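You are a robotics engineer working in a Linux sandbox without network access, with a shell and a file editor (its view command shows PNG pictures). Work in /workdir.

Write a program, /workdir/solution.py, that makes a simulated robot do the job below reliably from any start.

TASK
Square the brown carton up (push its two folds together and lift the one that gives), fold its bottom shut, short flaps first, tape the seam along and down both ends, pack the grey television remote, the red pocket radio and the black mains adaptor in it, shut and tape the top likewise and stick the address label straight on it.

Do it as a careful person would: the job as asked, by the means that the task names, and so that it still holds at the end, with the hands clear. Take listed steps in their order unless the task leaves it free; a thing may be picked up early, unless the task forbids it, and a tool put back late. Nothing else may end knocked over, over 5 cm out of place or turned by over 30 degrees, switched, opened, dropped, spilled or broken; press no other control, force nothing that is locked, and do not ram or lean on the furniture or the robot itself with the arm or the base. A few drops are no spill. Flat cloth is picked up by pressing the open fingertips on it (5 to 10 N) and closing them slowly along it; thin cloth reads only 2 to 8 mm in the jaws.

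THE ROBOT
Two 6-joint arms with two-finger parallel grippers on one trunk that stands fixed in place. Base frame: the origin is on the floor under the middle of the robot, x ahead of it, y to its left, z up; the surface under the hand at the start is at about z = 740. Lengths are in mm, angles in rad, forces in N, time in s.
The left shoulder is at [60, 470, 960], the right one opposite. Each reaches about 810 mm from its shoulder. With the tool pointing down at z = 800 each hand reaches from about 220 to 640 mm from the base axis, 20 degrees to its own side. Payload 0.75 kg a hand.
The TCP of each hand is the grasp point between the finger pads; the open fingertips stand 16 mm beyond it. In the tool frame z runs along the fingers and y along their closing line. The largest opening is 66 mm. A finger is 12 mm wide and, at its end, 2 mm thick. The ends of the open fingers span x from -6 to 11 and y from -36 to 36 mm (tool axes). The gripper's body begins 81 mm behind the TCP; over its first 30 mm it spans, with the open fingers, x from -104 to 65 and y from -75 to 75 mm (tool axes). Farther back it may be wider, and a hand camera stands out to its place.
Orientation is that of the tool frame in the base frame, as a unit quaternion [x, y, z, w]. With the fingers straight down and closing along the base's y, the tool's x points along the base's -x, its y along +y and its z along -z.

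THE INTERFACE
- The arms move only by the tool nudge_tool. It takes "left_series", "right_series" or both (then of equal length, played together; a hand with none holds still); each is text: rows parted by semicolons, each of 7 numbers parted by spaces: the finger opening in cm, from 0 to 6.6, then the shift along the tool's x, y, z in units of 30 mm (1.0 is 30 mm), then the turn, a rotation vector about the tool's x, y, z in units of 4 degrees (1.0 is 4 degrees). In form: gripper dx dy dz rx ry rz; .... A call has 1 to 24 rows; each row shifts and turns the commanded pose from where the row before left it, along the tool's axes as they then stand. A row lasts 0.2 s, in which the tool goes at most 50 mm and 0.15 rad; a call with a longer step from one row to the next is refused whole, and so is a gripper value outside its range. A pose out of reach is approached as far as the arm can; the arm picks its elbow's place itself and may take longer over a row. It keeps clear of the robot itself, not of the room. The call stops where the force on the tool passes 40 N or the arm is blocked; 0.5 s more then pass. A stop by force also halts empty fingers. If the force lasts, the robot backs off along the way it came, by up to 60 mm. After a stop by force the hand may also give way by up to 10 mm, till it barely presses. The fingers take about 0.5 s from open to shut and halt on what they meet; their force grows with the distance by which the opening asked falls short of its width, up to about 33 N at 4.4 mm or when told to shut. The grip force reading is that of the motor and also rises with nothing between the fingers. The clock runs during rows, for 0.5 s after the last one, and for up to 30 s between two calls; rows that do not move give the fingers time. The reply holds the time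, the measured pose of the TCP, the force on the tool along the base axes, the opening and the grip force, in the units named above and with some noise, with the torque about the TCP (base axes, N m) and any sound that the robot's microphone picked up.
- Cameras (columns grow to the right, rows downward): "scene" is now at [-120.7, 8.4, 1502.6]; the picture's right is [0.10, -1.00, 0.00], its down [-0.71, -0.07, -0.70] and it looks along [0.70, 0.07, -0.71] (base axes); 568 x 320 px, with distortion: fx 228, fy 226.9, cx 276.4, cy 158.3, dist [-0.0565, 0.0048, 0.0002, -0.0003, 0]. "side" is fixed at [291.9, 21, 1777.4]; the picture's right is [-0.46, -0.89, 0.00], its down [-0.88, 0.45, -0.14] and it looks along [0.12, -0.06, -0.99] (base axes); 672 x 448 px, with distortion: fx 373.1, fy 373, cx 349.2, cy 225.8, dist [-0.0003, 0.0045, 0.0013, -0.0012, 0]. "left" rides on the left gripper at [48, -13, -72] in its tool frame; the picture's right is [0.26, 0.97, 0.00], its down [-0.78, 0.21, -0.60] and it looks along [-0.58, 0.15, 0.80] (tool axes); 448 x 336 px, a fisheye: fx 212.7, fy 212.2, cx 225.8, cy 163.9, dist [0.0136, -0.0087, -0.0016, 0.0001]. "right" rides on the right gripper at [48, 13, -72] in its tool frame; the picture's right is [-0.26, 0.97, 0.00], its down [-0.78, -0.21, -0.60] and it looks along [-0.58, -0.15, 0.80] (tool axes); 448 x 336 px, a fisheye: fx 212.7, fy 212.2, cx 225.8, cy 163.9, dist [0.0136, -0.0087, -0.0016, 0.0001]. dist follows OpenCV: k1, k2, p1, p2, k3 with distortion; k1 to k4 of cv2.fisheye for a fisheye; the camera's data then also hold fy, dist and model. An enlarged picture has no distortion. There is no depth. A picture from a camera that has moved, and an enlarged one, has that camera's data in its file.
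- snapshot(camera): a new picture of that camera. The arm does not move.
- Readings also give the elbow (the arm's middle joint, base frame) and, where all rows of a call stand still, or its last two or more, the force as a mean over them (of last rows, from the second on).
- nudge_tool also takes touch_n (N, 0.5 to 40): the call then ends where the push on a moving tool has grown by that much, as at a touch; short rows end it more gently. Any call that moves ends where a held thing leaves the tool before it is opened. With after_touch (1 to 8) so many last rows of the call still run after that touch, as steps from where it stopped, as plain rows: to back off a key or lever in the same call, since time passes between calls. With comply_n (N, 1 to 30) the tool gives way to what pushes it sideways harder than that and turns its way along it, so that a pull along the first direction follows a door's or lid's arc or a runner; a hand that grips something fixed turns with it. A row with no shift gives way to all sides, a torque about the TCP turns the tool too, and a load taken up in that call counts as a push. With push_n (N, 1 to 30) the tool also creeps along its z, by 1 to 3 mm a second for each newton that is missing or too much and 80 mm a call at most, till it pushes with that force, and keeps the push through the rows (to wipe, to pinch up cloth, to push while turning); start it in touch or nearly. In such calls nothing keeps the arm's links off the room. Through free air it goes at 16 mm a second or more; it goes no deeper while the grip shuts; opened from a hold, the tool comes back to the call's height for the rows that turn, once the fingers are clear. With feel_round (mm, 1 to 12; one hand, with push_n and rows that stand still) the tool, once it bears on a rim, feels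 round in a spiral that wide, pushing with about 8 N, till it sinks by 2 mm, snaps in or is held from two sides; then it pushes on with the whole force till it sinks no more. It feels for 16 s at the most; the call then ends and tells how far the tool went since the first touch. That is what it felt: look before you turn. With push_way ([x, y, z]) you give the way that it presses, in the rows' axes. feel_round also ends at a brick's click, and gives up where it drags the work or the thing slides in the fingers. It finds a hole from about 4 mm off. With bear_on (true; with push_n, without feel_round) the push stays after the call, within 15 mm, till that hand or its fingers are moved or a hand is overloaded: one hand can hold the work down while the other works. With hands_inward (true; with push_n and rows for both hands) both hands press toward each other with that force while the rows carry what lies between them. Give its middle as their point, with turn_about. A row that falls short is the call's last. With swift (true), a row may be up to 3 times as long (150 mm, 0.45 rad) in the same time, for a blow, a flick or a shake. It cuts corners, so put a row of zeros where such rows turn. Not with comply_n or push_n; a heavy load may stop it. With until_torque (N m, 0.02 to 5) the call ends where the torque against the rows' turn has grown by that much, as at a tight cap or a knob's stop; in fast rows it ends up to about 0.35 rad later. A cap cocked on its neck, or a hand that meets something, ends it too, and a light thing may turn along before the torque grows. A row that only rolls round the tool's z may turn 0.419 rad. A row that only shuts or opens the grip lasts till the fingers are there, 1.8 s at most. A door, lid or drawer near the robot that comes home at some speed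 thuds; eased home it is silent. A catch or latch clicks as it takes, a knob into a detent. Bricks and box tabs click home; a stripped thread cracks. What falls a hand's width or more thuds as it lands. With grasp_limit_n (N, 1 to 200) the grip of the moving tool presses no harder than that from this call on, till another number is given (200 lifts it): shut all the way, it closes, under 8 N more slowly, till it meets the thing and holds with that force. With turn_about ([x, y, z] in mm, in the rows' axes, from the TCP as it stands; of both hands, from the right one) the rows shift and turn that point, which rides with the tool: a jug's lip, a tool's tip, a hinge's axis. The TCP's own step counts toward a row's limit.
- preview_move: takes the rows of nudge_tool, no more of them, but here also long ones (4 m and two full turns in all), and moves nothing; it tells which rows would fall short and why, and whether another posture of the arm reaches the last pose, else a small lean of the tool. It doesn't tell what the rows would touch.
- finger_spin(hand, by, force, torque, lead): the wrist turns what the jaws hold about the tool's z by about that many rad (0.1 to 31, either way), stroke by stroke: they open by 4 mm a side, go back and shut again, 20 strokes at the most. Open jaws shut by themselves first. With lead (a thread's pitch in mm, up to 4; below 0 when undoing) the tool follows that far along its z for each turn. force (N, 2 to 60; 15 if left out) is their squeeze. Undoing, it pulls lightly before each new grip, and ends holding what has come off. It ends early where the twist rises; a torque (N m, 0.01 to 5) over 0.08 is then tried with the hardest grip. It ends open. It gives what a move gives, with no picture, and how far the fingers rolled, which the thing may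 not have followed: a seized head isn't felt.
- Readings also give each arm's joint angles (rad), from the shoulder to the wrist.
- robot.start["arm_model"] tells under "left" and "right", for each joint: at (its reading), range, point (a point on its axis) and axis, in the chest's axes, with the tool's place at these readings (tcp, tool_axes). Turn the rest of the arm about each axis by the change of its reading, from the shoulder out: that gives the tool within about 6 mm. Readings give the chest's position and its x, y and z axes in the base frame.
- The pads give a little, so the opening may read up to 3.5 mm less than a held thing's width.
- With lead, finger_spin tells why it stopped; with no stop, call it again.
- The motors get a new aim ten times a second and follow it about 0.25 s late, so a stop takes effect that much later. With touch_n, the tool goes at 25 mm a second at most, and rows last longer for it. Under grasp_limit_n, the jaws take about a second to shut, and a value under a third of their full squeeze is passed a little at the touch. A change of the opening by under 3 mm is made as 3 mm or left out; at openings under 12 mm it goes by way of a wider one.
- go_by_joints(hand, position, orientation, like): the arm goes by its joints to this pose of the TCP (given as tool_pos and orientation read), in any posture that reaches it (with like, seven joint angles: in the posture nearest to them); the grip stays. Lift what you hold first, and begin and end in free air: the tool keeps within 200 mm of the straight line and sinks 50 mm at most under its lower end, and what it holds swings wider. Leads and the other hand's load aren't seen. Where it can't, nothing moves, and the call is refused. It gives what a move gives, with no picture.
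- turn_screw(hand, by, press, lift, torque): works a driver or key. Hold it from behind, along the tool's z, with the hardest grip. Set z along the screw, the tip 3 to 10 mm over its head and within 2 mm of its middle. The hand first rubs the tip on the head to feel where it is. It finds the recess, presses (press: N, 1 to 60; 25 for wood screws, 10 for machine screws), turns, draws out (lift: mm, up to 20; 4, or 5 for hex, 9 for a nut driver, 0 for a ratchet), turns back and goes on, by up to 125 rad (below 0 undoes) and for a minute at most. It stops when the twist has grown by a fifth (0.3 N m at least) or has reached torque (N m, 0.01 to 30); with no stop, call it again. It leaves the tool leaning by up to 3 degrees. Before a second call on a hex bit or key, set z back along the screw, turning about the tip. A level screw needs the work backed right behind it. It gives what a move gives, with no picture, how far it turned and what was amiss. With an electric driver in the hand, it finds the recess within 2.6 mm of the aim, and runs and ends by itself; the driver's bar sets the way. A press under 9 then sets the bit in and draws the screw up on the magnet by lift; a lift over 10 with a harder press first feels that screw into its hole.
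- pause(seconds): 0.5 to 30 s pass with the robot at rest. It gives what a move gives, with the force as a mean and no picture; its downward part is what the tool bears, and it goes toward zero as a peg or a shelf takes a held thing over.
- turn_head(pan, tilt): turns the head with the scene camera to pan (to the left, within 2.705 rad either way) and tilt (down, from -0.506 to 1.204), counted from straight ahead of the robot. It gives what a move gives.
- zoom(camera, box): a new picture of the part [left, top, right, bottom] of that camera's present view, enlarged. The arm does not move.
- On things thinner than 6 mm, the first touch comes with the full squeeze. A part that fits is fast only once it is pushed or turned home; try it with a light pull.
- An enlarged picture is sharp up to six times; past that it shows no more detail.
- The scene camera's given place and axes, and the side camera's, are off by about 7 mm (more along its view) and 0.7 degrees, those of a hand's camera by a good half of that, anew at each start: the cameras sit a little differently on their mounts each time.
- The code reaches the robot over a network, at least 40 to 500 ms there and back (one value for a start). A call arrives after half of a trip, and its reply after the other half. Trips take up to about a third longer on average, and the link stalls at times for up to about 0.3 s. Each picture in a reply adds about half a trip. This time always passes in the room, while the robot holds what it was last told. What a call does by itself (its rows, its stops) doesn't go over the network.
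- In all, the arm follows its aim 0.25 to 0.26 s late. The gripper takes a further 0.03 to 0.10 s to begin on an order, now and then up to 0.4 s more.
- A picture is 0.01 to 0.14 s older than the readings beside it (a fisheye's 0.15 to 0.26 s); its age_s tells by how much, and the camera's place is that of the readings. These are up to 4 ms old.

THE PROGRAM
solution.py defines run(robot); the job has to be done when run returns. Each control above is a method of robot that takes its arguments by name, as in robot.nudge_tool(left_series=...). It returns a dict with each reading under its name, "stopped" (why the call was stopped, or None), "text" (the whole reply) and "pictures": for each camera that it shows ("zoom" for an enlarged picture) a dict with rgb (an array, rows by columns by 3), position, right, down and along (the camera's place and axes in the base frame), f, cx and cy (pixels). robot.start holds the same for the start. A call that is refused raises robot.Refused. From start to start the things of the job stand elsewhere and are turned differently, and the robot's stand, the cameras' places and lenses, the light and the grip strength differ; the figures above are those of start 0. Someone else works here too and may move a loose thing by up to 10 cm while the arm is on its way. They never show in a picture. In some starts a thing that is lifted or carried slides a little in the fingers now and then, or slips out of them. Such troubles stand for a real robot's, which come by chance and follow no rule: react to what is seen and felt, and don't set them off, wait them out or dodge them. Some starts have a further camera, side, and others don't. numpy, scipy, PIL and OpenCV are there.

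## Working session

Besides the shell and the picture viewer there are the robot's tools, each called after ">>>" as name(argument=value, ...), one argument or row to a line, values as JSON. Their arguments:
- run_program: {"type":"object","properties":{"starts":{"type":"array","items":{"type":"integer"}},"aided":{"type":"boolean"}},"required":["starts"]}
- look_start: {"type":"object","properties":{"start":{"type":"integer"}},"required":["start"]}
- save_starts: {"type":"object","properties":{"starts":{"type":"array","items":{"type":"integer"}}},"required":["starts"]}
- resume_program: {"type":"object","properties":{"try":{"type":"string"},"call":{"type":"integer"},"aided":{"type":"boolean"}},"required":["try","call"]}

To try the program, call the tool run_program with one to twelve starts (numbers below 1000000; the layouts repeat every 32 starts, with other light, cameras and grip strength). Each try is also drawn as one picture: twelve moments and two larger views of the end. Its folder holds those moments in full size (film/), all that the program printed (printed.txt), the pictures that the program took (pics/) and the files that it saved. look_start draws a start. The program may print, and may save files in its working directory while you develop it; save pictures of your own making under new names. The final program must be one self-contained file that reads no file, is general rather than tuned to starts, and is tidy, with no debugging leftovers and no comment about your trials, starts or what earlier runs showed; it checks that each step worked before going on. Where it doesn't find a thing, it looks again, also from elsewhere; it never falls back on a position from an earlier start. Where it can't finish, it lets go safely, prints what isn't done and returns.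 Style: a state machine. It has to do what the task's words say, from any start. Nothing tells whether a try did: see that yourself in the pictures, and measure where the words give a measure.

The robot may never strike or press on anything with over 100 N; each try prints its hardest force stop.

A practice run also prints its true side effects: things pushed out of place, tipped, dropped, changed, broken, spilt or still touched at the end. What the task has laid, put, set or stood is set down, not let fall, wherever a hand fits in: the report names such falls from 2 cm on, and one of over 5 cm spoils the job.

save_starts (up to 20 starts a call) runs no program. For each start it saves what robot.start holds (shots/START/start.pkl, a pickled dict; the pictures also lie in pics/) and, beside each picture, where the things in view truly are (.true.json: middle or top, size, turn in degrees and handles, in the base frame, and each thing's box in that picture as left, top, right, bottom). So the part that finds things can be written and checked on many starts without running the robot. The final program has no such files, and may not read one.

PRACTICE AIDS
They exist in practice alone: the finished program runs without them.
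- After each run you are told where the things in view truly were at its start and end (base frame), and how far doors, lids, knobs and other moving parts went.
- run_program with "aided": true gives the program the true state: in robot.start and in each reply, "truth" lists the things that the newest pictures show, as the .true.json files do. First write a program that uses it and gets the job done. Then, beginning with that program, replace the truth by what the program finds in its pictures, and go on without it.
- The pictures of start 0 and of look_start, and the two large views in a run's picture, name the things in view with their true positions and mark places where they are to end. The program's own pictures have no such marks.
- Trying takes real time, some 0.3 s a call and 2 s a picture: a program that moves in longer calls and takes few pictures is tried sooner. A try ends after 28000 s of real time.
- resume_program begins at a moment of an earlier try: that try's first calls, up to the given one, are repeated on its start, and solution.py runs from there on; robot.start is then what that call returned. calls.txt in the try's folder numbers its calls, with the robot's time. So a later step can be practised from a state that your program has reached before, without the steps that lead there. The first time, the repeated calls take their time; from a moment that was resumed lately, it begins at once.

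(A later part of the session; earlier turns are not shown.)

View /workdir/m.png

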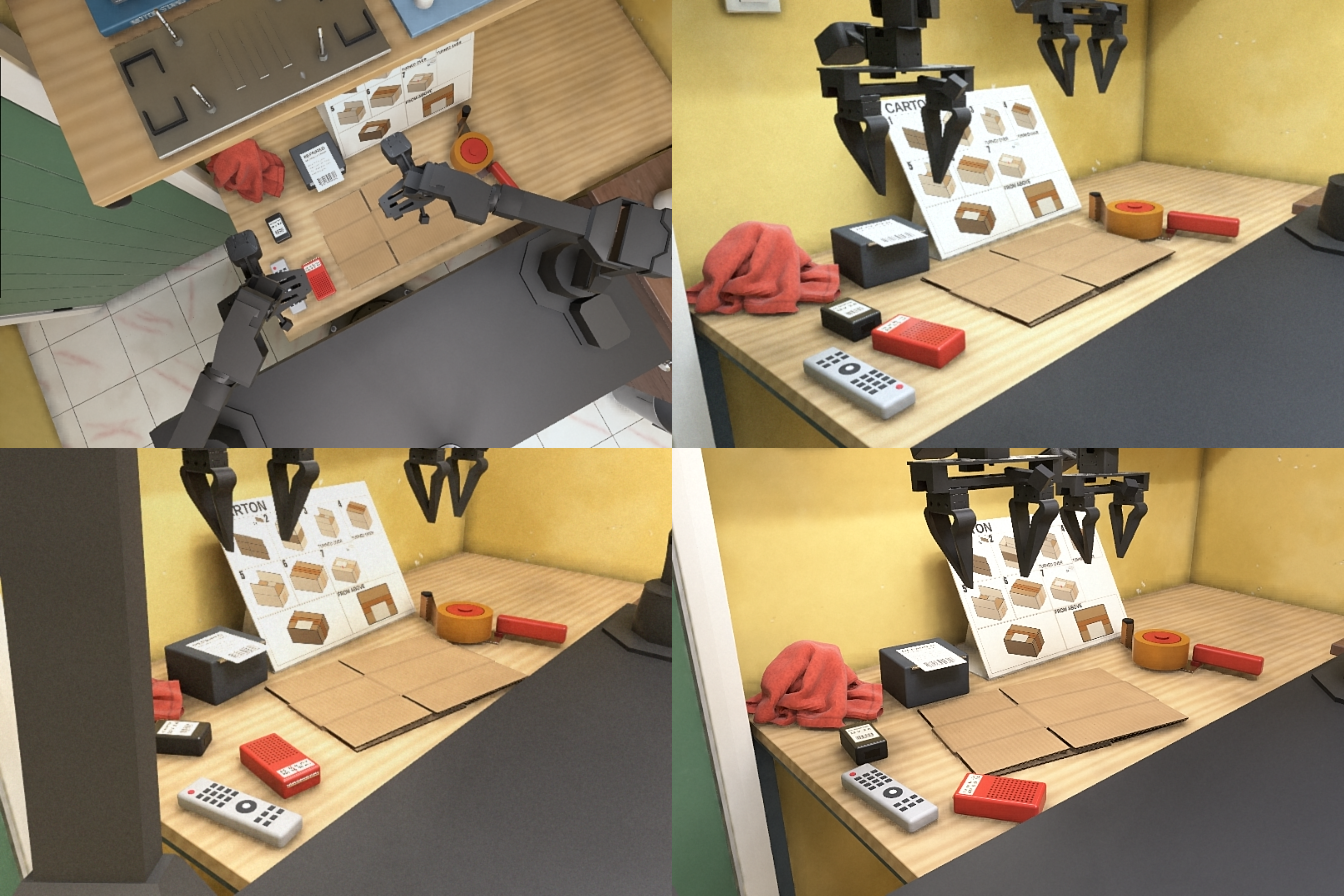

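```bash
cd /workdir; cat > solution.py <<'E'
import numpy as np, pickle
def run(robot):
    print([a for a in dir(robot) if not a.startswith('_')])
    for box in ([190,80,420,270],[200,80,320,170],[280,80,400,170],[210,140,330,230],[290,130,410,220],[400,170,580,270],[400,180,500,250],[150,200,280,300],[230,210,520,340]):
        r=robot.zoom(camera='side',box=box)
        print(r['text'])
        print({k:(v if k!='rgb' else v.shape) for k,v in r['pictures']['zoom'].items()})
E
```

```text
(no output)
```

>>> run_program(
  starts=[1],
  aided=true,
)

```text
start 1: the program ran to its end; ended at 1 s after 9 calls; force stops 0; side effects: none; picture: runs/003_start1/film.png
truly, at the start (base frame, mm): brown carton middle [477.0, -202.0, 742.0], turned -92.0 degrees; grey television remote middle [407.0, 142.0, 750.0], turned 93.0 degrees; brown carton inside top [437.0, -201.0, 818.0], turned -92.0 degrees; red pocket radio middle [424.0, 43.0, 754.0], turned -76.0 degrees; black mains adaptor middle [537.0, 67.0, 755.0], turned -88.0 degrees; address label middle [653.0, -79.0, 815.0], turned -97.0 degrees; brown carton left bottom flap middle [398.0, -164.0, 748.0], turned to 0.0 degrees (shut 90.0, open 0.0); brown carton front bottom flap middle [393.0, -199.0, 742.0], turned to 0.0 degrees (shut 90.0, open 0.0); brown carton left wall middle [478.0, -167.0, 748.0], turned to 2.0 degrees (shut 90.0, open 0.0); brown carton back bottom flap middle [388.0, -349.0, 751.0], turned to 0.0 degrees (shut 90.0, open 0.0); brown carton back wall middle [472.0, -352.0, 751.0], turned to 178.0 degrees (shut 90.0, open 0.0); brown carton right bottom flap middle [391.0, -384.0, 744.0], turned to -0.0 degrees (shut 90.0, open 0.0); brown carton left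 top flap middle [558.0, -169.0, 748.0], turned to 0.0 degrees (shut 90.0, open 0.0); brown carton front top flap middle [560.0, -204.0, 742.0], turned to 0.0 degrees (shut 90.0, open 0.0); brown carton back top flap middle [556.0, -354.0, 751.0], turned to 0.0 degrees (shut 90.0, open 0.0); white spinner cap middle [595.0, -264.0, 1378.0], turned -90.0 degrees
truly, at the end (base frame, mm): brown carton middle [477.0, -202.0, 742.0], turned -92.0 degrees; grey television remote middle [407.0, 142.0, 750.0], turned 93.0 degrees; brown carton inside top [437.0, -201.0, 818.0], turned -92.0 degrees; red pocket radio middle [424.0, 43.0, 754.0], turned -76.0 degrees; black mains adaptor middle [537.0, 67.0, 755.0], turned -88.0 degrees; address label middle [653.0, -79.0, 815.0], turned -97.0 degrees; brown carton left bottom flap middle [398.0, -164.0, 748.0], turned to 0.0 degrees (shut 90.0, open 0.0); brown carton front bottom flap middle [393.0, -199.0, 742.0], turned to 0.0 degrees (shut 90.0, open 0.0); brown carton left wall middle [478.0, -167.0, 748.0], turned to 2.0 degrees (shut 90.0, open 0.0); brown carton back bottom flap middle [388.0, -349.0, 751.0], turned to 0.0 degrees (shut 90.0, open 0.0); brown carton back wall middle [472.0, -352.0, 751.0], turned to 178.0 degrees (shut 90.0, open 0.0); brown carton right bottom flap middle [391.0, -384.0, 744.0], turned to -0.0 degrees (shut 90.0, open 0.0); brown carton left top flap middle [558.0, -169.0, 748.0], turned to 0.0 degrees (shut 90.0, open 0.0); brown carton front top flap middle [560.0, -204.0, 742.0], turned to 0.0 degrees (shut 90.0, open 0.0); brown carton back top flap middle [556.0, -354.0, 751.0], turned to 0.0 degrees (shut 90.0, open 0.0); white spinner cap middle [595.0, -264.0, 1378.0],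 turned -90.0 degrees
truly, parts that move: brown carton left bottom flap turns from 90 (shut) to 0 (open) degrees: 0 at the start, 0 to 0 on the way, 0 at the end; brown carton front bottom flap turns from 90 (shut) to 0 (open) degrees: 0 at the start, 0 to 0 on the way, 0 at the end; brown carton left wall turns from 90 (shut) to 0 (open) degrees: 2 at the start, 2 to 2 on the way, 2 at the end; brown carton back bottom flap turns from 90 (shut) to 0 (open) degrees: 0 at the start, 0 to 0 on the way, 0 at the end; brown carton back wall turns from 90 (shut) to 0 (open) degrees: 178 at the start, 178 to 178 on the way, 178 at the end; brown carton right bottom flap turns from 90 (shut) to 0 (open) degrees: -0 at the start, -0 to -0 on the way, -0 at the end; brown carton left top flap turns from 90 (shut) to 0 (open) degrees: 0 at the start, 0 to 0 on the way, 0 at the end; brown carton front top flap turns from 90 (shut) to 0 (open) degrees: 0 at the start, 0 to 0 on the way, 0 at the end
'f': 1420.5, 'cx': 439.7, 'cy': 343.8, 'age_s': 0.1, 'rgb': (448, 672, 3)}
4.97 times; it has an f, cx and cy of its own
{'position': array([-120.8,  442.7, 1107.3]), 'right': array([-0.7392, -0.6734,  0.    ]), 'down': array([-0.2038,  0.2237, -0.9531]), 'along': array([ 0.6419, -0.7046, -0.3027]), 'f': 2997.3, 'cx': 778.9, 'cy': 725.6, 'age_s': 0.098, 'rgb': (448, 672, 3)}
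4.97 times; it has an f, cx and cy of its own
{'position': array([-120.8,  442.7, 1107.3]), 'right': array([-0.7392, -0.6734,  0.    ]), 'down': array([-0.2038,  0.2237, -0.9531]), 'along': array([ 0.6419, -0.7046, -0.3027]), 'f': 2997.3, 'cx': 381.5, 'cy': 725.6, 'age_s': 0.095, 'rgb': (448, 672, 3)}
4.98 times; it has an f, cx and cy of its own
{'position': array([-120.8,  442.7, 1107.3]), 'right': array([-0.7392, -0.6734,  0.    ]), 'down': array([-0.2038,  0.2237, -0.9531]), 'along': array([ 0.6419, -0.7046, -0.3027]), 'f': 3000.0, 'cx': 729.7, 'cy': 427.2, 'age_s': 0.092, 'rgb': (448, 672, 3)}
4.98 times; it has an f, cx and cy of its own
{'position': array([-120.8,  442.7, 1107.3]), 'right': array([-0.7392, -0.6734,  0.    ]), 'down': array([-0.2038,  0.2237, -0.9531]), 'along': array([ 0.6419, -0.7046, -0.3027]), 'f': 3000.0, 'cx': 331.7, 'cy': 476.9, 'age_s': 0.08, 'rgb': (448, 672, 3)}
3.73 times; it has an f, cx and cy of its own
{'position': array([-120.8,  442.7, 1107.3]), 'right': array([-0.7392, -0.6734,  0.    ]), 'down': array([-0.2038,  0.2237, -0.9531]), 'along': array([ 0.6419, -0.7046, -0.3027]), 'f': 2246.9, 'cx': -189.3, 'cy': 246.0, 'age_s': 0.087, 'rgb': (448, 672, 3)}
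6.39 times; it has an f, cx and cy of its own
{'position': array([-120.8,  442.7, 1107.3]), 'right': array([-0.7392, -0.6734,  0.    ]), 'down': array([-0.2038,  0.2237, -0.9531]), 'along': array([ 0.6419, -0.7046, -0.3027]), 'f': 3852.6, 'cx': -308.7, 'cy': 293.4, 'age_s': 0.094, 'rgb': (448, 672, 3)}
4.48 times; it has an f, cx and cy of its own
{'position': array([-120.8,  442.7, 1107.3]), 'right': array([-0.7392, -0.6734,  0.    ]), 'down': array([-0.2038,  0.2237, -0.9531]), 'along': array([ 0.6419, -0.7046, -0.3027]), 'f': 2702.3, 'cx': 936.5, 'cy': 115.7, 'age_s': 0.082, 'rgb': (448, 672, 3)}
2.32 times; it has an f, cx and cy of its own
{'position': array([-120.8,  442.7, 1107.3]), 'right': array([-0.7392, -0.6734,  0.    ]), 'down': array([-0.2038,  0.2237, -0.9531]), 'along': array([ 0.6419, -0.7046, -0.3027]), 'f': 1396.6, 'cx': 275.8, 'cy': 110.1, 'age_s': 0.079, 'rgb': (448, 672, 3)}
```

```bash
cd /workdir; ls -R runs/003_start1 | head -60; head -3 runs/003_start1/printed.txt; cat runs/003_start1/calls.txt; python3 -c "
from PIL import Image
import glob
fs=sorted(glob.glob('runs/003_start1/pics/*zoom*.png'))
print(fs)
W=Image.new('RGB',(672*2,448*2))
for k,f in enumerate(fs[1:5]): W.paste(Image.open(f),((k%2)*672,(k//2)*448))
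W.save('m.png')
W=Image.new('RGB',(672*2,448*2))
for k,f in enumerate(fs[5:9]): W.paste(Image.open(f),((k%2)*672,(k//2)*448))
W.save('m2.png')
"
```

```text
runs/003_start1:
calls.txt
film
film.png
pics
printed.txt
solution.py

runs/003_start1/film:
00_0s.png
01_0s.png
02_0s.png
03_0s.png
04_0s.png
05_0s.png
06_1s.png
07_1s.png
08_1s.png
09_1s.png
10_1s.png
11_1s.png

runs/003_start1/pics:
000_left.json
000_left.png
000_right.json
000_right.png
000_scene.json
000_scene.png
000_side.json
000_side.png
001_zoom.json
001_zoom.png
002_zoom.json
002_zoom.png
003_zoom.json
003_zoom.png
004_zoom.json
004_zoom.png
005_zoom.json
005_zoom.png
006_zoom.json
006_zoom.png
007_zoom.json
007_zoom.png
008_zoom.json
008_zoom.png
009_zoom.json
009_zoom.png
['Refused', 'start']
2.36 times; it has an f, cx and cy of its own
{'position': array([-120.8,  442.7, 1107.3]), 'right': array([-0.7392, -0.6734,  0.    ]), 'down': array([-0.2038,  0.2237, -0.9531]), 'along': array([ 0.6419, -0.7046, -0.3027]), 'f': 1420.5, 'cx': 439.7, 'cy': 343.8, 'age_s': 0.1, 'rgb': (448, 672, 3)}
1 0.1 s zoom
2 0.2 s zoom
3 0.3 s zoom
4 0.5 s zoom
5 0.6 s zoom
6 0.7 s zoom
7 0.9 s zoom
8 1.0 s zoom
9 1.1 s zoom
['runs/003_start1/pics/001_zoom.png', 'runs/003_start1/pics/002_zoom.png', 'runs/003_start1/pics/003_zoom.png', 'runs/003_start1/pics/004_zoom.png', 'runs/003_start1/pics/005_zoom.png', 'runs/003_start1/pics/006_zoom.png', 'runs/003_start1/pics/007_zoom.png', 'runs/003_start1/pics/008_zoom.png', 'runs/003_start1/pics/009_zoom.png']
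```

View /workdir/m.png

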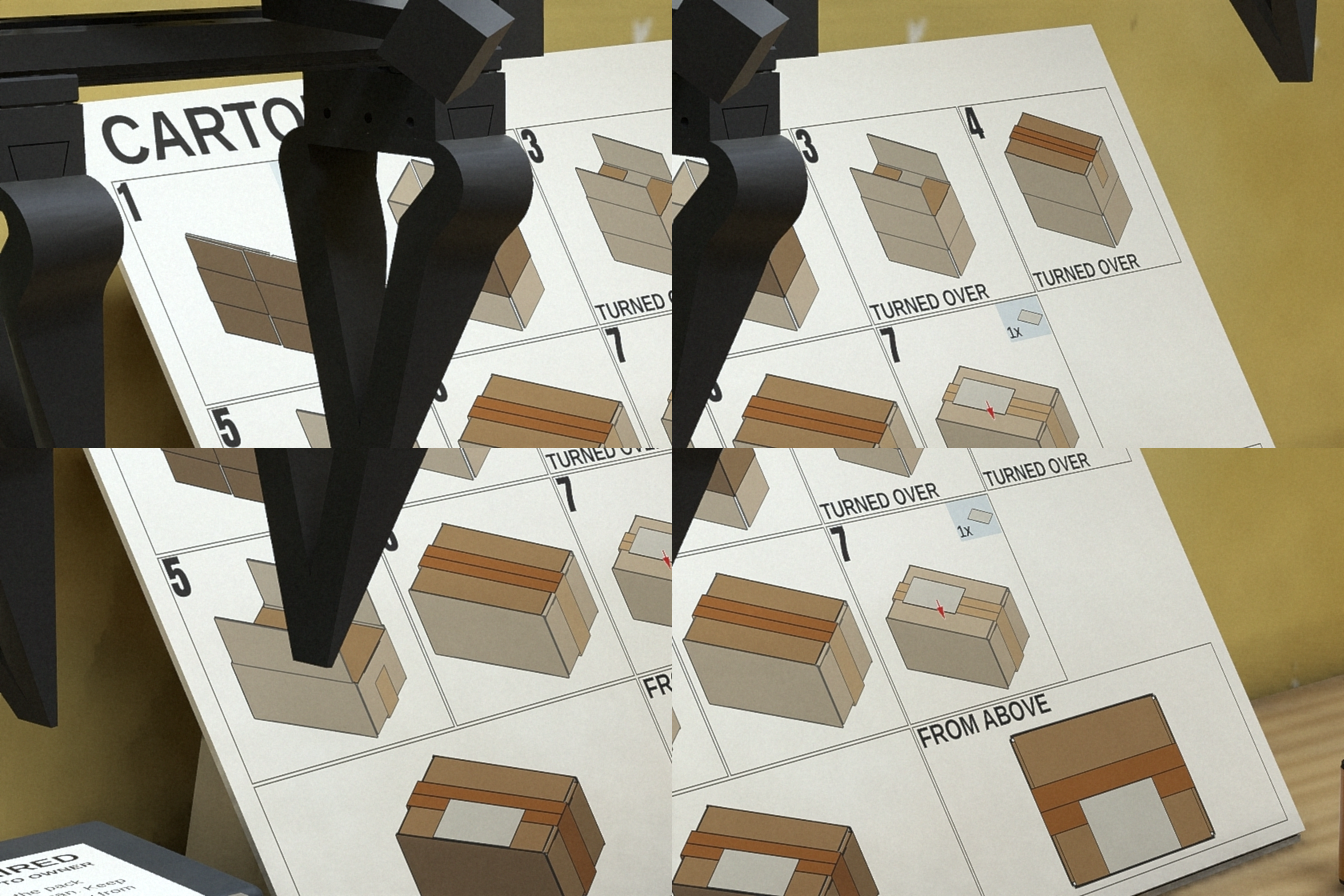

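View /workdir/m2.png

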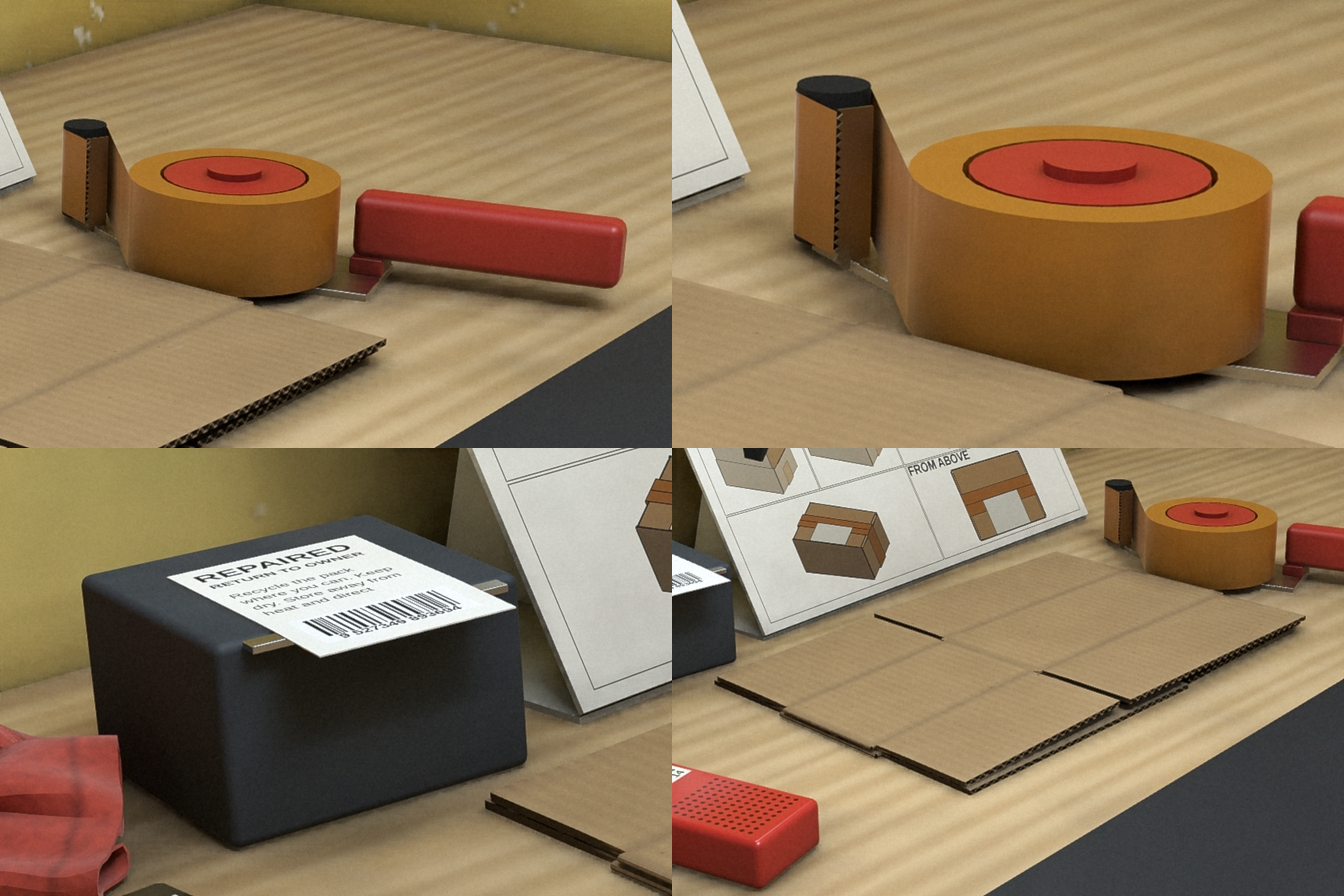

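```bash
cd /workdir; cat > solution.py <<'E'
import numpy as np, pickle, os
def show(r,h='right'):
    print(r['time_s'], r[h+'_tool_pos'], r[h+'_orientation'], r[h+'_ft_force'], r[h+'_width'], r['stopped'], list(r.get('pictures',{})))
def run(robot):
    print(os.getcwd(), os.listdir('.'))
    r=robot.start; show(r); print([t['name'] for t in r['truth']] if isinstance(r['truth'],list) else r['truth'].keys())
    r=robot.nudge_tool(right_series='6.6 0 0 0 0 0 0'); show(r); print(r['text']); print(r.keys())
    for i in range(3):
        r=robot.nudge_tool(right_series='6.6 0 0 0 0 0 0'); show(r)
    for i in range(3):
        r=robot.nudge_tool(right_series='6.6 0 0 -1 0 0 0'); show(r)
    for i in range(3):
        r=robot.nudge_tool(right_series='6.6 0 0 1 0 0 0'); show(r)
    for i in range(4):
        r=robot.nudge_tool(right_series='6.6 0 0 -0.1 0 0 0'); show(r)
    for i in range(4):
        r=robot.nudge_tool(right_series='6.6 0 -0.1 0 0 0 0'); show(r)
    r=robot.preview_move(right_series='6.6 -20 0 0 0 0 0'); print(r['text']); print(r.keys())
    r=robot.nudge_tool(right_series=';'.join(['6.6 0.5 -1.5 -0.5 0 0 0']*10), left_series=';'.join(['6.6 0 1.0 -0.1 0 0 0']*10)); show(r); show(r,'left')
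    r=robot.pause(seconds=1); show(r); print(r['text'])
    r=robot.snapshot(camera='scene'); print(r['text'], r.keys())
    for cam,box in (('scene',[320,90,440,170]),('scene',[370,150,500,250]),('scene',[280,130,340,180]),('side',[440,90,550,200]),('side',[290,130,480,300])):
        r=robot.zoom(camera=cam,box=box)
    r=robot.turn_head(pan=0,tilt=0.9); print(r['text'], r.keys(), list(r['pictures']))
E
```

```text
(no output)
```

>>> run_program(
  starts=[0],
  aided=true,
)

```text
start 0: the program ran to its end; ended at 20 s after 28 calls; force stops 0; side effects: none; picture: runs/004_start0/film.png
truly, at the start (base frame, mm): brown carton middle [375.0, -80.0, 742.0], turned -90.0 degrees; grey television remote middle [340.0, 175.0, 750.0], turned -90.0 degrees; brown carton inside top [335.0, -80.0, 818.0], turned -90.0 degrees; red pocket radio middle [320.0, 92.0, 754.0], turned -90.0 degrees; black mains adaptor middle [495.0, 130.0, 755.0], turned -90.0 degrees; address label middle [579.0, -50.0, 815.0], turned -90.0 degrees; brown carton back wall middle [375.0, -230.0, 751.0], turned to 178.0 degrees (shut 90.0, open 0.0); brown carton back top flap middle [459.0, -230.0, 751.0], turned to 0.0 degrees (shut 90.0, open 0.0); brown carton back bottom flap middle [291.0, -230.0, 751.0], turned to 0.0 degrees (shut 90.0, open 0.0); brown carton left wall middle [375.0, -45.0, 748.0], turned to 2.0 degrees (shut 90.0, open 0.0); brown carton front top flap middle [459.0, -80.0, 742.0], turned to 0.0 degrees (shut 90.0, open 0.0); brown carton front bottom flap middle [291.0, -80.0, 742.0], turned to 0.0 degrees (shut 90.0, open 0.0); brown carton left top flap middle [455.0, -45.0, 748.0], turned to 0.0 degrees (shut 90.0, open 0.0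); brown carton left bottom flap middle [295.0, -45.0, 748.0], turned to 0.0 degrees (shut 90.0, open 0.0); label feeder middle [605.0, -50.0, 777.0], turned -90.0 degrees; red tape gun middle [405.0, -460.0, 769.0], turned 10.0 degrees
truly, at the end (base frame, mm): brown carton middle [375.0, -80.0, 742.0], turned -90.0 degrees; grey television remote middle [340.0, 175.0, 750.0], turned -90.0 degrees; brown carton inside top [335.0, -80.0, 818.0], turned -90.0 degrees; red pocket radio middle [320.0, 92.0, 754.0], turned -90.0 degrees; black mains adaptor middle [495.0, 130.0, 755.0], turned -90.0 degrees; address label middle [579.0, -50.0, 815.0], turned -90.0 degrees; mug middle [70.0, -810.0, 847.0], turned 110.0 degrees
truly, parts that move: brown carton back wall turns from 90 (shut) to 0 (open) degrees: 178 at the start, 178 to 178 on the way, 178 at the end; brown carton back top flap turns from 90 (shut) to 0 (open) degrees: 0 at the start, 0 to 0 on the way, 0 at the end; brown carton back bottom flap turns from 90 (shut) to 0 (open) degrees: 0 at the start, 0 to 0 on the way, 0 at the end; brown carton left wall turns from 90 (shut) to 0 (open) degrees: 2 at the start, 2 to 2 on the way, 2 at the end; brown carton front top flap turns from 90 (shut) to 0 (open) degrees: 0 at the start, 0 to 0 on the way, 0 at the end; brown carton front bottom flap turns from 90 (shut) to 0 (open) degrees: 0 at the start, 0 to 0 on the way, 0 at the end; brown carton left top flap turns from 90 (shut) to 0 (open) degrees: 0 at the start, 0 to 0 on the way, 0 at the end; brown carton left bottom flap turns from 90 (shut) to 0 (open) degrees: 0 at the start, 0 to 0 on the way, 0 at the end
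(row 1: the arm is stretched; short by 444.0 mm and 0.0 rad; no clear posture reaches the last pose from here)
dict_keys(['stopped', 'text', 'right hand would fall short', 'truth', 'pictures'])
16.8 [227.5, -640.9, 1156.8] [-0.002, 1.0, 0.005, 0.001] [-5.5, 5.9, -10.8] 65.9 None []
16.8 [319.9, 456.4, 1091.5] [0.0, 1.0, -0.004, -0.01] [11.3, -0.9, 3.7] 65.9 None []
18.4 [226.5, -643.1, 1158.1] [0.0, 1.0, 0.005, 0.001] [-4.0, 7.8, -10.4] 65.9 None []
time_s: 18.4
left_tool_pos: [319.4, 457.5, 1091.8]
left_orientation: [-0.001, 1.0, -0.004, -0.01]
left_ft_force: [10.9, -1.2, 4.5]
left_mean force: [11.59, -1.48, 4.29]
left_wrist_torque: [-0.05, -0.31, 0.06]
left_width: 65.9
left_grip_force: 0.0
left_joint angles: [0.044, -0.312, 0.0, 1.791, 0.007, 1.682, 0.044]
left_elbow: [24.8, 472.1, 1264.0]
right_tool_pos: [226.5, -643.1, 1158.1]
right_orientation: [0.0, 1.0, 0.005, 0.001]
right_ft_force: [-4.0, 7.8, -10.4]
right_mean force: [-4.77, 7.38, -10.82]
right_wrist_torque: [-0.3, -0.18, -0.07]
right_width: 65.9
right_grip_force: 0.0
right_joint angles: [-0.812, -0.337, 0.0, 1.587, 0.009, 1.899, -0.81]
right_elbow: [30.0, -439.0, 1262.9]
chest position: [0.1, 0.1, 960.1]
chest axes: [[1.0, 0.0, 0.0], [0.0, 1.0, 0.0], [0.0, 0.0, 1.0]]
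head pan, tilt: [0.098, 0.792]
taken dict_keys(['stopped', 'text', 'taken', 'truth', 'pictures'])
time_s: 20.1
left_tool_pos: [319.1, 457.6, 1091.7]
left_orientation: [-0.001, 1.0, -0.004, -0.01]
left_ft_force: [10.3, -0.9, 1.7]
left_wrist_torque: [-0.06, -0.26, 0.07]
left_width: 65.9
left_grip_force: 0.1
left_joint angles: [0.042, -0.312, 0.0, 1.791, 0.007, 1.682, 0.044]
left_elbow: [24.8, 472.1, 1264.0]
right_tool_pos: [226.5, -643.2, 1158.4]
right_orientation: [0.0, 1.0, 0.005, 0.001]
right_ft_force: [-3.3, 5.0, -8.7]
right_wrist_torque: [-0.27, -0.19, -0.03]
right_width: 65.9
right_grip_force: 0.1
right_joint angles: [-0.812, -0.337, 0.0, 1.585, 0.009, 1.899, -0.81]
right_elbow: [30.0, -439.0, 1262.9]
chest position: [0.1, 0.1, 960.1]
chest axes: [[1.0, 0.0, 0.0], [0.0, 1.0, 0.0], [0.0, 0.0, 1.0]]
head pan, tilt: [0.002, 0.901] dict_keys(['stopped', 'text', 'time_s', 'left_tool_pos', 'left_orientation', 'left_ft_force', 'left_wrist_torque', 'left_width', 'left_grip_force', 'left_joint angles', 'left_elbow', 'right_tool_pos', 'right_orientation', 'right_ft_force', 'right_wrist_torque', 'right_width', 'right_grip_force', 'right_joint angles', 'right_elbow', 'chest position', 'chest axes', 'head pan, tilt', 'truth', 'pictures']) []
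```

```bash
cd /workdir; head -50 runs/004_start0/printed.txt | cut -c1-400 | grep -v -E "^(left_|chest|head)"; ls runs/004_start0/pics | tr '\n' ' '; cat > mont.py <<'E'
import sys
from PIL import Image, ImageDraw
def mont(fs,out='m.png',cols=2,w=672):
    ims=[Image.open(f).convert('RGB') for f in fs]
    ims=[im.resize((w,int(im.height*w/im.width)),Image.LANCZOS) for im in ims]
    h=max(im.height for im in ims)
    rows=(len(ims)+cols-1)//cols
    W=Image.new('RGB',(w*min(cols,len(ims)),h*rows))
    for k,im in enumerate(ims):
        ImageDraw.Draw(im).text((3,3),fs[k].split('/')[-1][:-4],fill=(0,255,255))
        W.paste(im,((k%cols)*w,(k//cols)*h))
    W.save(out)
if __name__=='__main__':
    a=sys.argv[1:]
    mont(a[2:],'m.png',int(a[0]),int(a[1]))
E
python3 mont.py 2 672 $(ls runs/004_start0/pics/*zoom.png) $(ls runs/004_start0/pics/*scene.png | tail -1)
```

```text
/workdir/runs/004_start0 ['.link', 'solution.py', 'printed.txt', 'pics']
0.0 [377.5, -179.6, 995.9] [-0.001, 1.0, -0.003, -0.005] [0.0, 0.2, 0.1] 65.9 None ['scene', 'right', 'left', 'side']
['brown carton', 'grey television remote', 'brown carton inside', 'red pocket radio', 'black mains adaptor', 'address label', 'brown carton back wall', 'brown carton back top flap', 'brown carton back bottom flap', 'brown carton left wall', 'brown carton front top flap', 'brown carton front bottom flap', 'brown carton left top flap', 'brown carton left bottom flap', 'label feeder', 'red tape gun']
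0.8 [377.6, -179.9, 996.0] [0.0, 1.0, -0.004, -0.004] [-3.4, -4.5, -2.3] 65.9 None []
time_s: 0.8
right_tool_pos: [377.6, -179.9, 996.0]
right_orientation: [0.0, 1.0, -0.004, -0.004]
right_ft_force: [-3.4, -4.5, -2.3]
right_mean force: [-2.81, -3.07, -1.75]
right_wrist_torque: [0.16, -0.08, 0.06]
right_width: 65.9
right_grip_force: 0.1
right_joint angles: [0.74, 0.262, 0.0, 1.438, 0.0, 1.454, 0.738]
right_elbow: [159.9, -379.1, 1234.2]
right joints allow a turn about the tool's z of: [2.269, -3.665]
dict_keys(['stopped', 'text', 'time_s', 'left_tool_pos', 'left_orientation', 'left_ft_force', 'left_mean force', 'left_wrist_torque', 'left_width', 'left_grip_force', 'left_joint angles', 'left_elbow', 'right_tool_pos', 'right_orientation', 'right_ft_force', 'right_mean force', 'right_wrist_torque', 'right_width', 'right_grip_force', 'right_joint angles', 'right_elbow', "right joints allow a turn 
1.5 [377.6, -179.9, 996.0] [0.0, 1.0, -0.004, -0.004] [-3.5, -3.5, -2.3] 65.9 None []
2.3 [377.7, -179.8, 996.1] [-0.001, 1.0, -0.004, -0.004] [-3.1, -2.6, -1.4] 65.9 None []
3.1 [377.7, -179.8, 996.1] [-0.001, 1.0, -0.004, -0.004] [-2.8, -3.6, -1.4] 65.9 None []
3.8 [377.3, -180.3, 1019.2] [0.0, 1.0, -0.009, -0.009] [-4.7, -5.1, -7.2] 65.9 None []
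4.6 [377.5, -180.2, 1049.4] [0.0, 1.0, -0.009, -0.009] [-4.1, -5.9, -7.0] 65.9 None []
5.4 [376.8, -181.0, 1086.4] [0.0, 1.0, -0.004, -0.004] [-11.0, -9.7, -8.8] 65.9 None []
6.2 [377.9, -179.5, 1056.4] [0.0, 1.0, -0.007, -0.007] [7.9, 7.8, 6.0] 65.9 None []
7.2 [378.0, -179.7, 1026.1] [-0.001, 1.0, -0.008, -0.008] [8.7, 9.1, 4.5] 65.9 None []
8.1 [377.3, -180.4, 998.5] [-0.001, 1.0, -0.006, -0.006] [6.5, 7.3, 4.1] 65.9 None []
8.8 [377.2, -180.5, 997.9] [-0.001, 1.0, -0.006, -0.006] [-1.8, -1.0, -3.9] 65.9 None []
9.6 [376.3, -181.3, 998.3] [0.0, 1.0, -0.008, -0.008] [-7.1, -6.2, -7.0] 65.9 None []
10.4 [376.6, -181.1, 1001.0] [0.0, 1.0, -0.008, -0.008] [-6.4, -7.0, -6.2] 65.9 None []
11.1 [377.2, -180.6, 1003.7] [0.0, 1.0, -0.008, -0.007] [-7.4, -6.1, -7.2] 65.9 None []
11.9 [377.5, -181.3, 1003.8] [0.0, 1.0, -0.008, -0.007] [2.1, 2.6, -2.8] 65.9 None []
12.7 [378.1, -183.6, 1002.1] [0.0, 1.0, -0.009, -0.01] [10.7, 12.2, 3.9] 65.9 None []
13.4 [378.2, -186.6, 1000.7] [0.0, 1.0, -0.011, -0.012] [13.9, 12.8, 3.3] 65.9 None []
14.2 [376.8, -189.4, 1000.2] [0.0, 1.0, -0.011, -0.011] [13.6, 12.2, 4.4] 65.9 None []
right hand would fall short: row 1 (row 1: the arm is stretched; short by 444.0 mm and 0.0 rad; no clear posture reaches the last pose from here)
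dict_keys(['stopped', 'text', 'right hand would fall short', 'truth', 'pictures'])
16.8 [227.5, -640.9, 1156.8] [-0.002, 1.0, 0.005, 0.001] [-5.5, 5.9, -10.8] 65.9 None []
16.8 [319.9, 456.4, 1091.5] [0.0, 1.0, -0.004, -0.01] [11.3, -0.9, 3.7] 65.9 None []
18.4 [226.5, -643.1, 1158.1] [0.0, 1.0, 0.005, 0.001] [-4.0, 7.8, -10.4] 65.9 None []
000_left.json 000_left.png 000_right.json 000_right.png 000_scene.json 000_scene.png 000_side.json 000_side.png 025_scene.json 025_scene.png 026_zoom.json 026_zoom.png 027_zoom.json 027_zoom.png 028_zoom.json 028_zoom.png 029_zoom.json 029_zoom.png 030_zoom.json 030_zoom.png 
```

View /workdir/m.png

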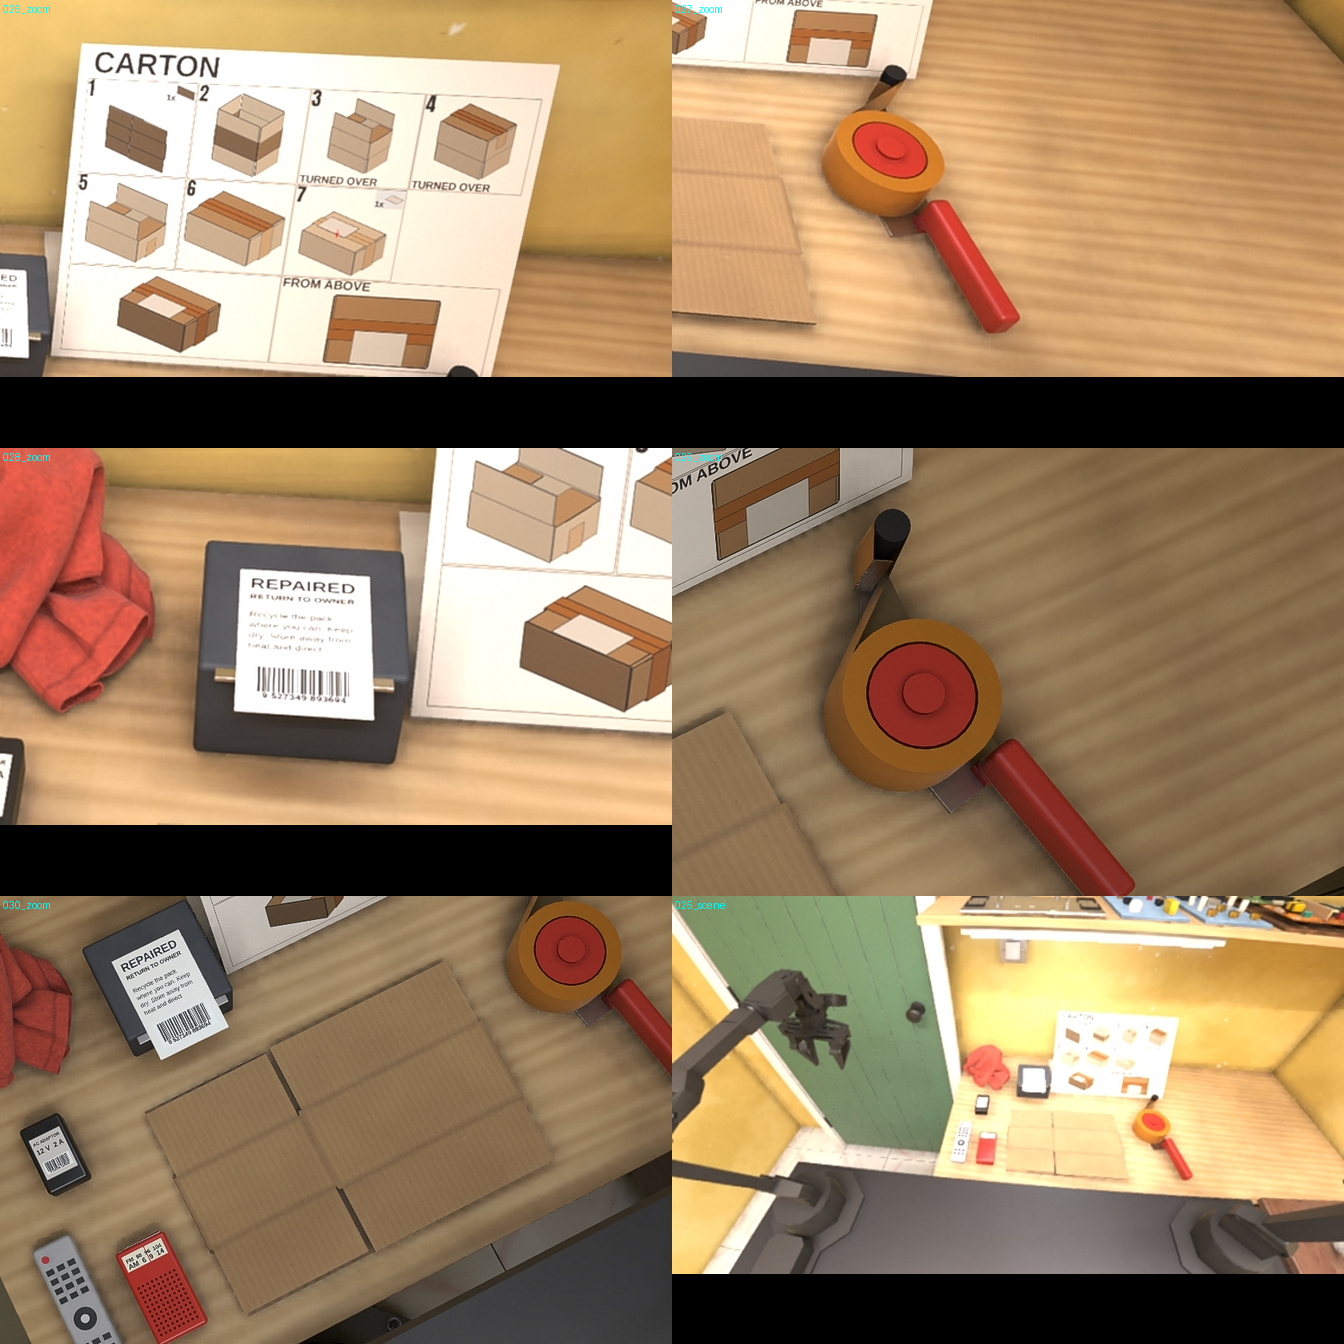

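```bash
cd /workdir; cat > util.py <<'E'
import json, numpy as np, cv2
from PIL import Image, ImageDraw
def load(path):
    p=json.load(open(path[:-4]+'.json'))
    for k in ('position','right','down','along'): p[k]=np.array(p[k],float)
    p['rgb']=np.array(Image.open(path).convert('RGB'))
    return p
def project(p,X):
    X=np.atleast_2d(np.asarray(X,float))-p['position']
    c=np.stack([X@p['right'],X@p['down'],X@p['along']],-1)
    fy=p.get('fy',p['f']); d=p.get('dist')
    if p.get('model')=='fisheye':
        r=np.hypot(c[:,0],c[:,1])+1e-9; t=np.arctan2(r,c[:,2])
        td=t*(1+d[0]*t**2+d[1]*t**4+d[2]*t**6+d[3]*t**8)
        x,y=c[:,0]/r*td,c[:,1]/r*td
    else:
        x,y=c[:,0]/c[:,2],c[:,1]/c[:,2]
        if d is not None:
            r2=x*x+y*y; k=1+d[0]*r2+d[1]*r2**2+d[4]*r2**3
            x,y=x*k+2*d[2]*x*y+d[3]*(r2+2*x*x), y*k+d[2]*(r2+2*y*y)+2*d[3]*x*y
    return np.stack([p['f']*x+p['cx'],fy*y+p['cy']],-1)
def rays(p,uv):
    uv=np.atleast_2d(np.asarray(uv,float))
    fy=p.get('fy',p['f']); d=p.get('dist')
    x,y=(uv[:,0]-p['cx'])/p['f'],(uv[:,1]-p['cy'])/fy
    if p.get('model')=='fisheye':
        td=np.hypot(x,y)+1e-9; t=td.copy()
        for _ in range(8): t=td/(1+d[0]*t**2+d[1]*t**4+d[2]*t**6+d[3]*t**8)
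        c=np.stack([x/td*np.sin(t),y/td*np.sin(t),np.cos(t)],-1)
    else:
        if d is not None:
            x0,y0=x.copy(),y.copy()
            for _ in range(12):
                r2=x*x+y*y; k=1+d[0]*r2+d[1]*r2**2+d[4]*r2**3
                x,y=(x0-2*d[2]*x*y-d[3]*(r2+2*x*x))/k,(y0-d[2]*(r2+2*y*y)-2*d[3]*x*y)/k
        c=np.stack([x,y,np.ones_like(x)],-1)
    w=c@np.stack([p['right'],p['down'],p['along']])
    return w/np.linalg.norm(w,axis=1,keepdims=True)
def onplane(p,uv,z):
    r=rays(p,uv); return p['position']+r*((z-p['position'][2])/r[:,2])[:,None]
def ortho(p,x0,x1,y0,y1,z,s=1.0,grid=None):
    xs=np.arange(x1,x0,-1/s); ys=np.arange(y1,y0,-1/s)
    Y,X=np.meshgrid(ys,xs)
    uv=project(p,np.stack([X.ravel(),Y.ravel(),np.full(X.size,z)],-1)).reshape(*X.shape,2).astype(np.float32)
    im=cv2.remap(p['rgb'],uv[...,0],uv[...,1],cv2.INTER_CUBIC)
    if grid:
        I=Image.fromarray(im); D=ImageDraw.Draw(I,'RGBA')
        for x in np.arange(np.ceil(x0/grid)*grid,x1,grid):
            D.line([(0,(x1-x)*s),(I.width,(x1-x)*s)],fill=(0,255,255,70)); D.text((0,(x1-x)*s),str(int(x)),fill=(0,255,255))
        for y in np.arange(np.ceil(y0/grid)*grid,y1,grid):
            D.line([((y1-y)*s,0),((y1-y)*s,I.height)],fill=(0,255,255,70)); D.text(((y1-y)*s,0),str(int(y)),fill=(0,255,255))
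        im=np.array(I)
    return im
def tri(obs):
    A=np.zeros((3,3)); b=np.zeros(3)
    for p,uv in obs:
        r=rays(p,uv)[0]; M=np.eye(3)-np.outer(r,r); A+=M; b+=M@p['position']
    return np.linalg.solve(A,b)
E
python3 -c "
from util import *
p=load('runs/004_start0/pics/029_zoom.png')
a=ortho(p,240,580,-560,-370,794,2.6,20)
a=(255*(a/255.)**0.6).astype(np.uint8)
b=ortho(p,480,580,-490,-400,794,8.84,10)
b=(255*(b/255.)**0.5).astype(np.uint8)
h=min(a.shape[0],b.shape[0])
Image.fromarray(np.hstack([a[:h],b[:h]])).save('m.png')
"
```

```text
(no output)
```

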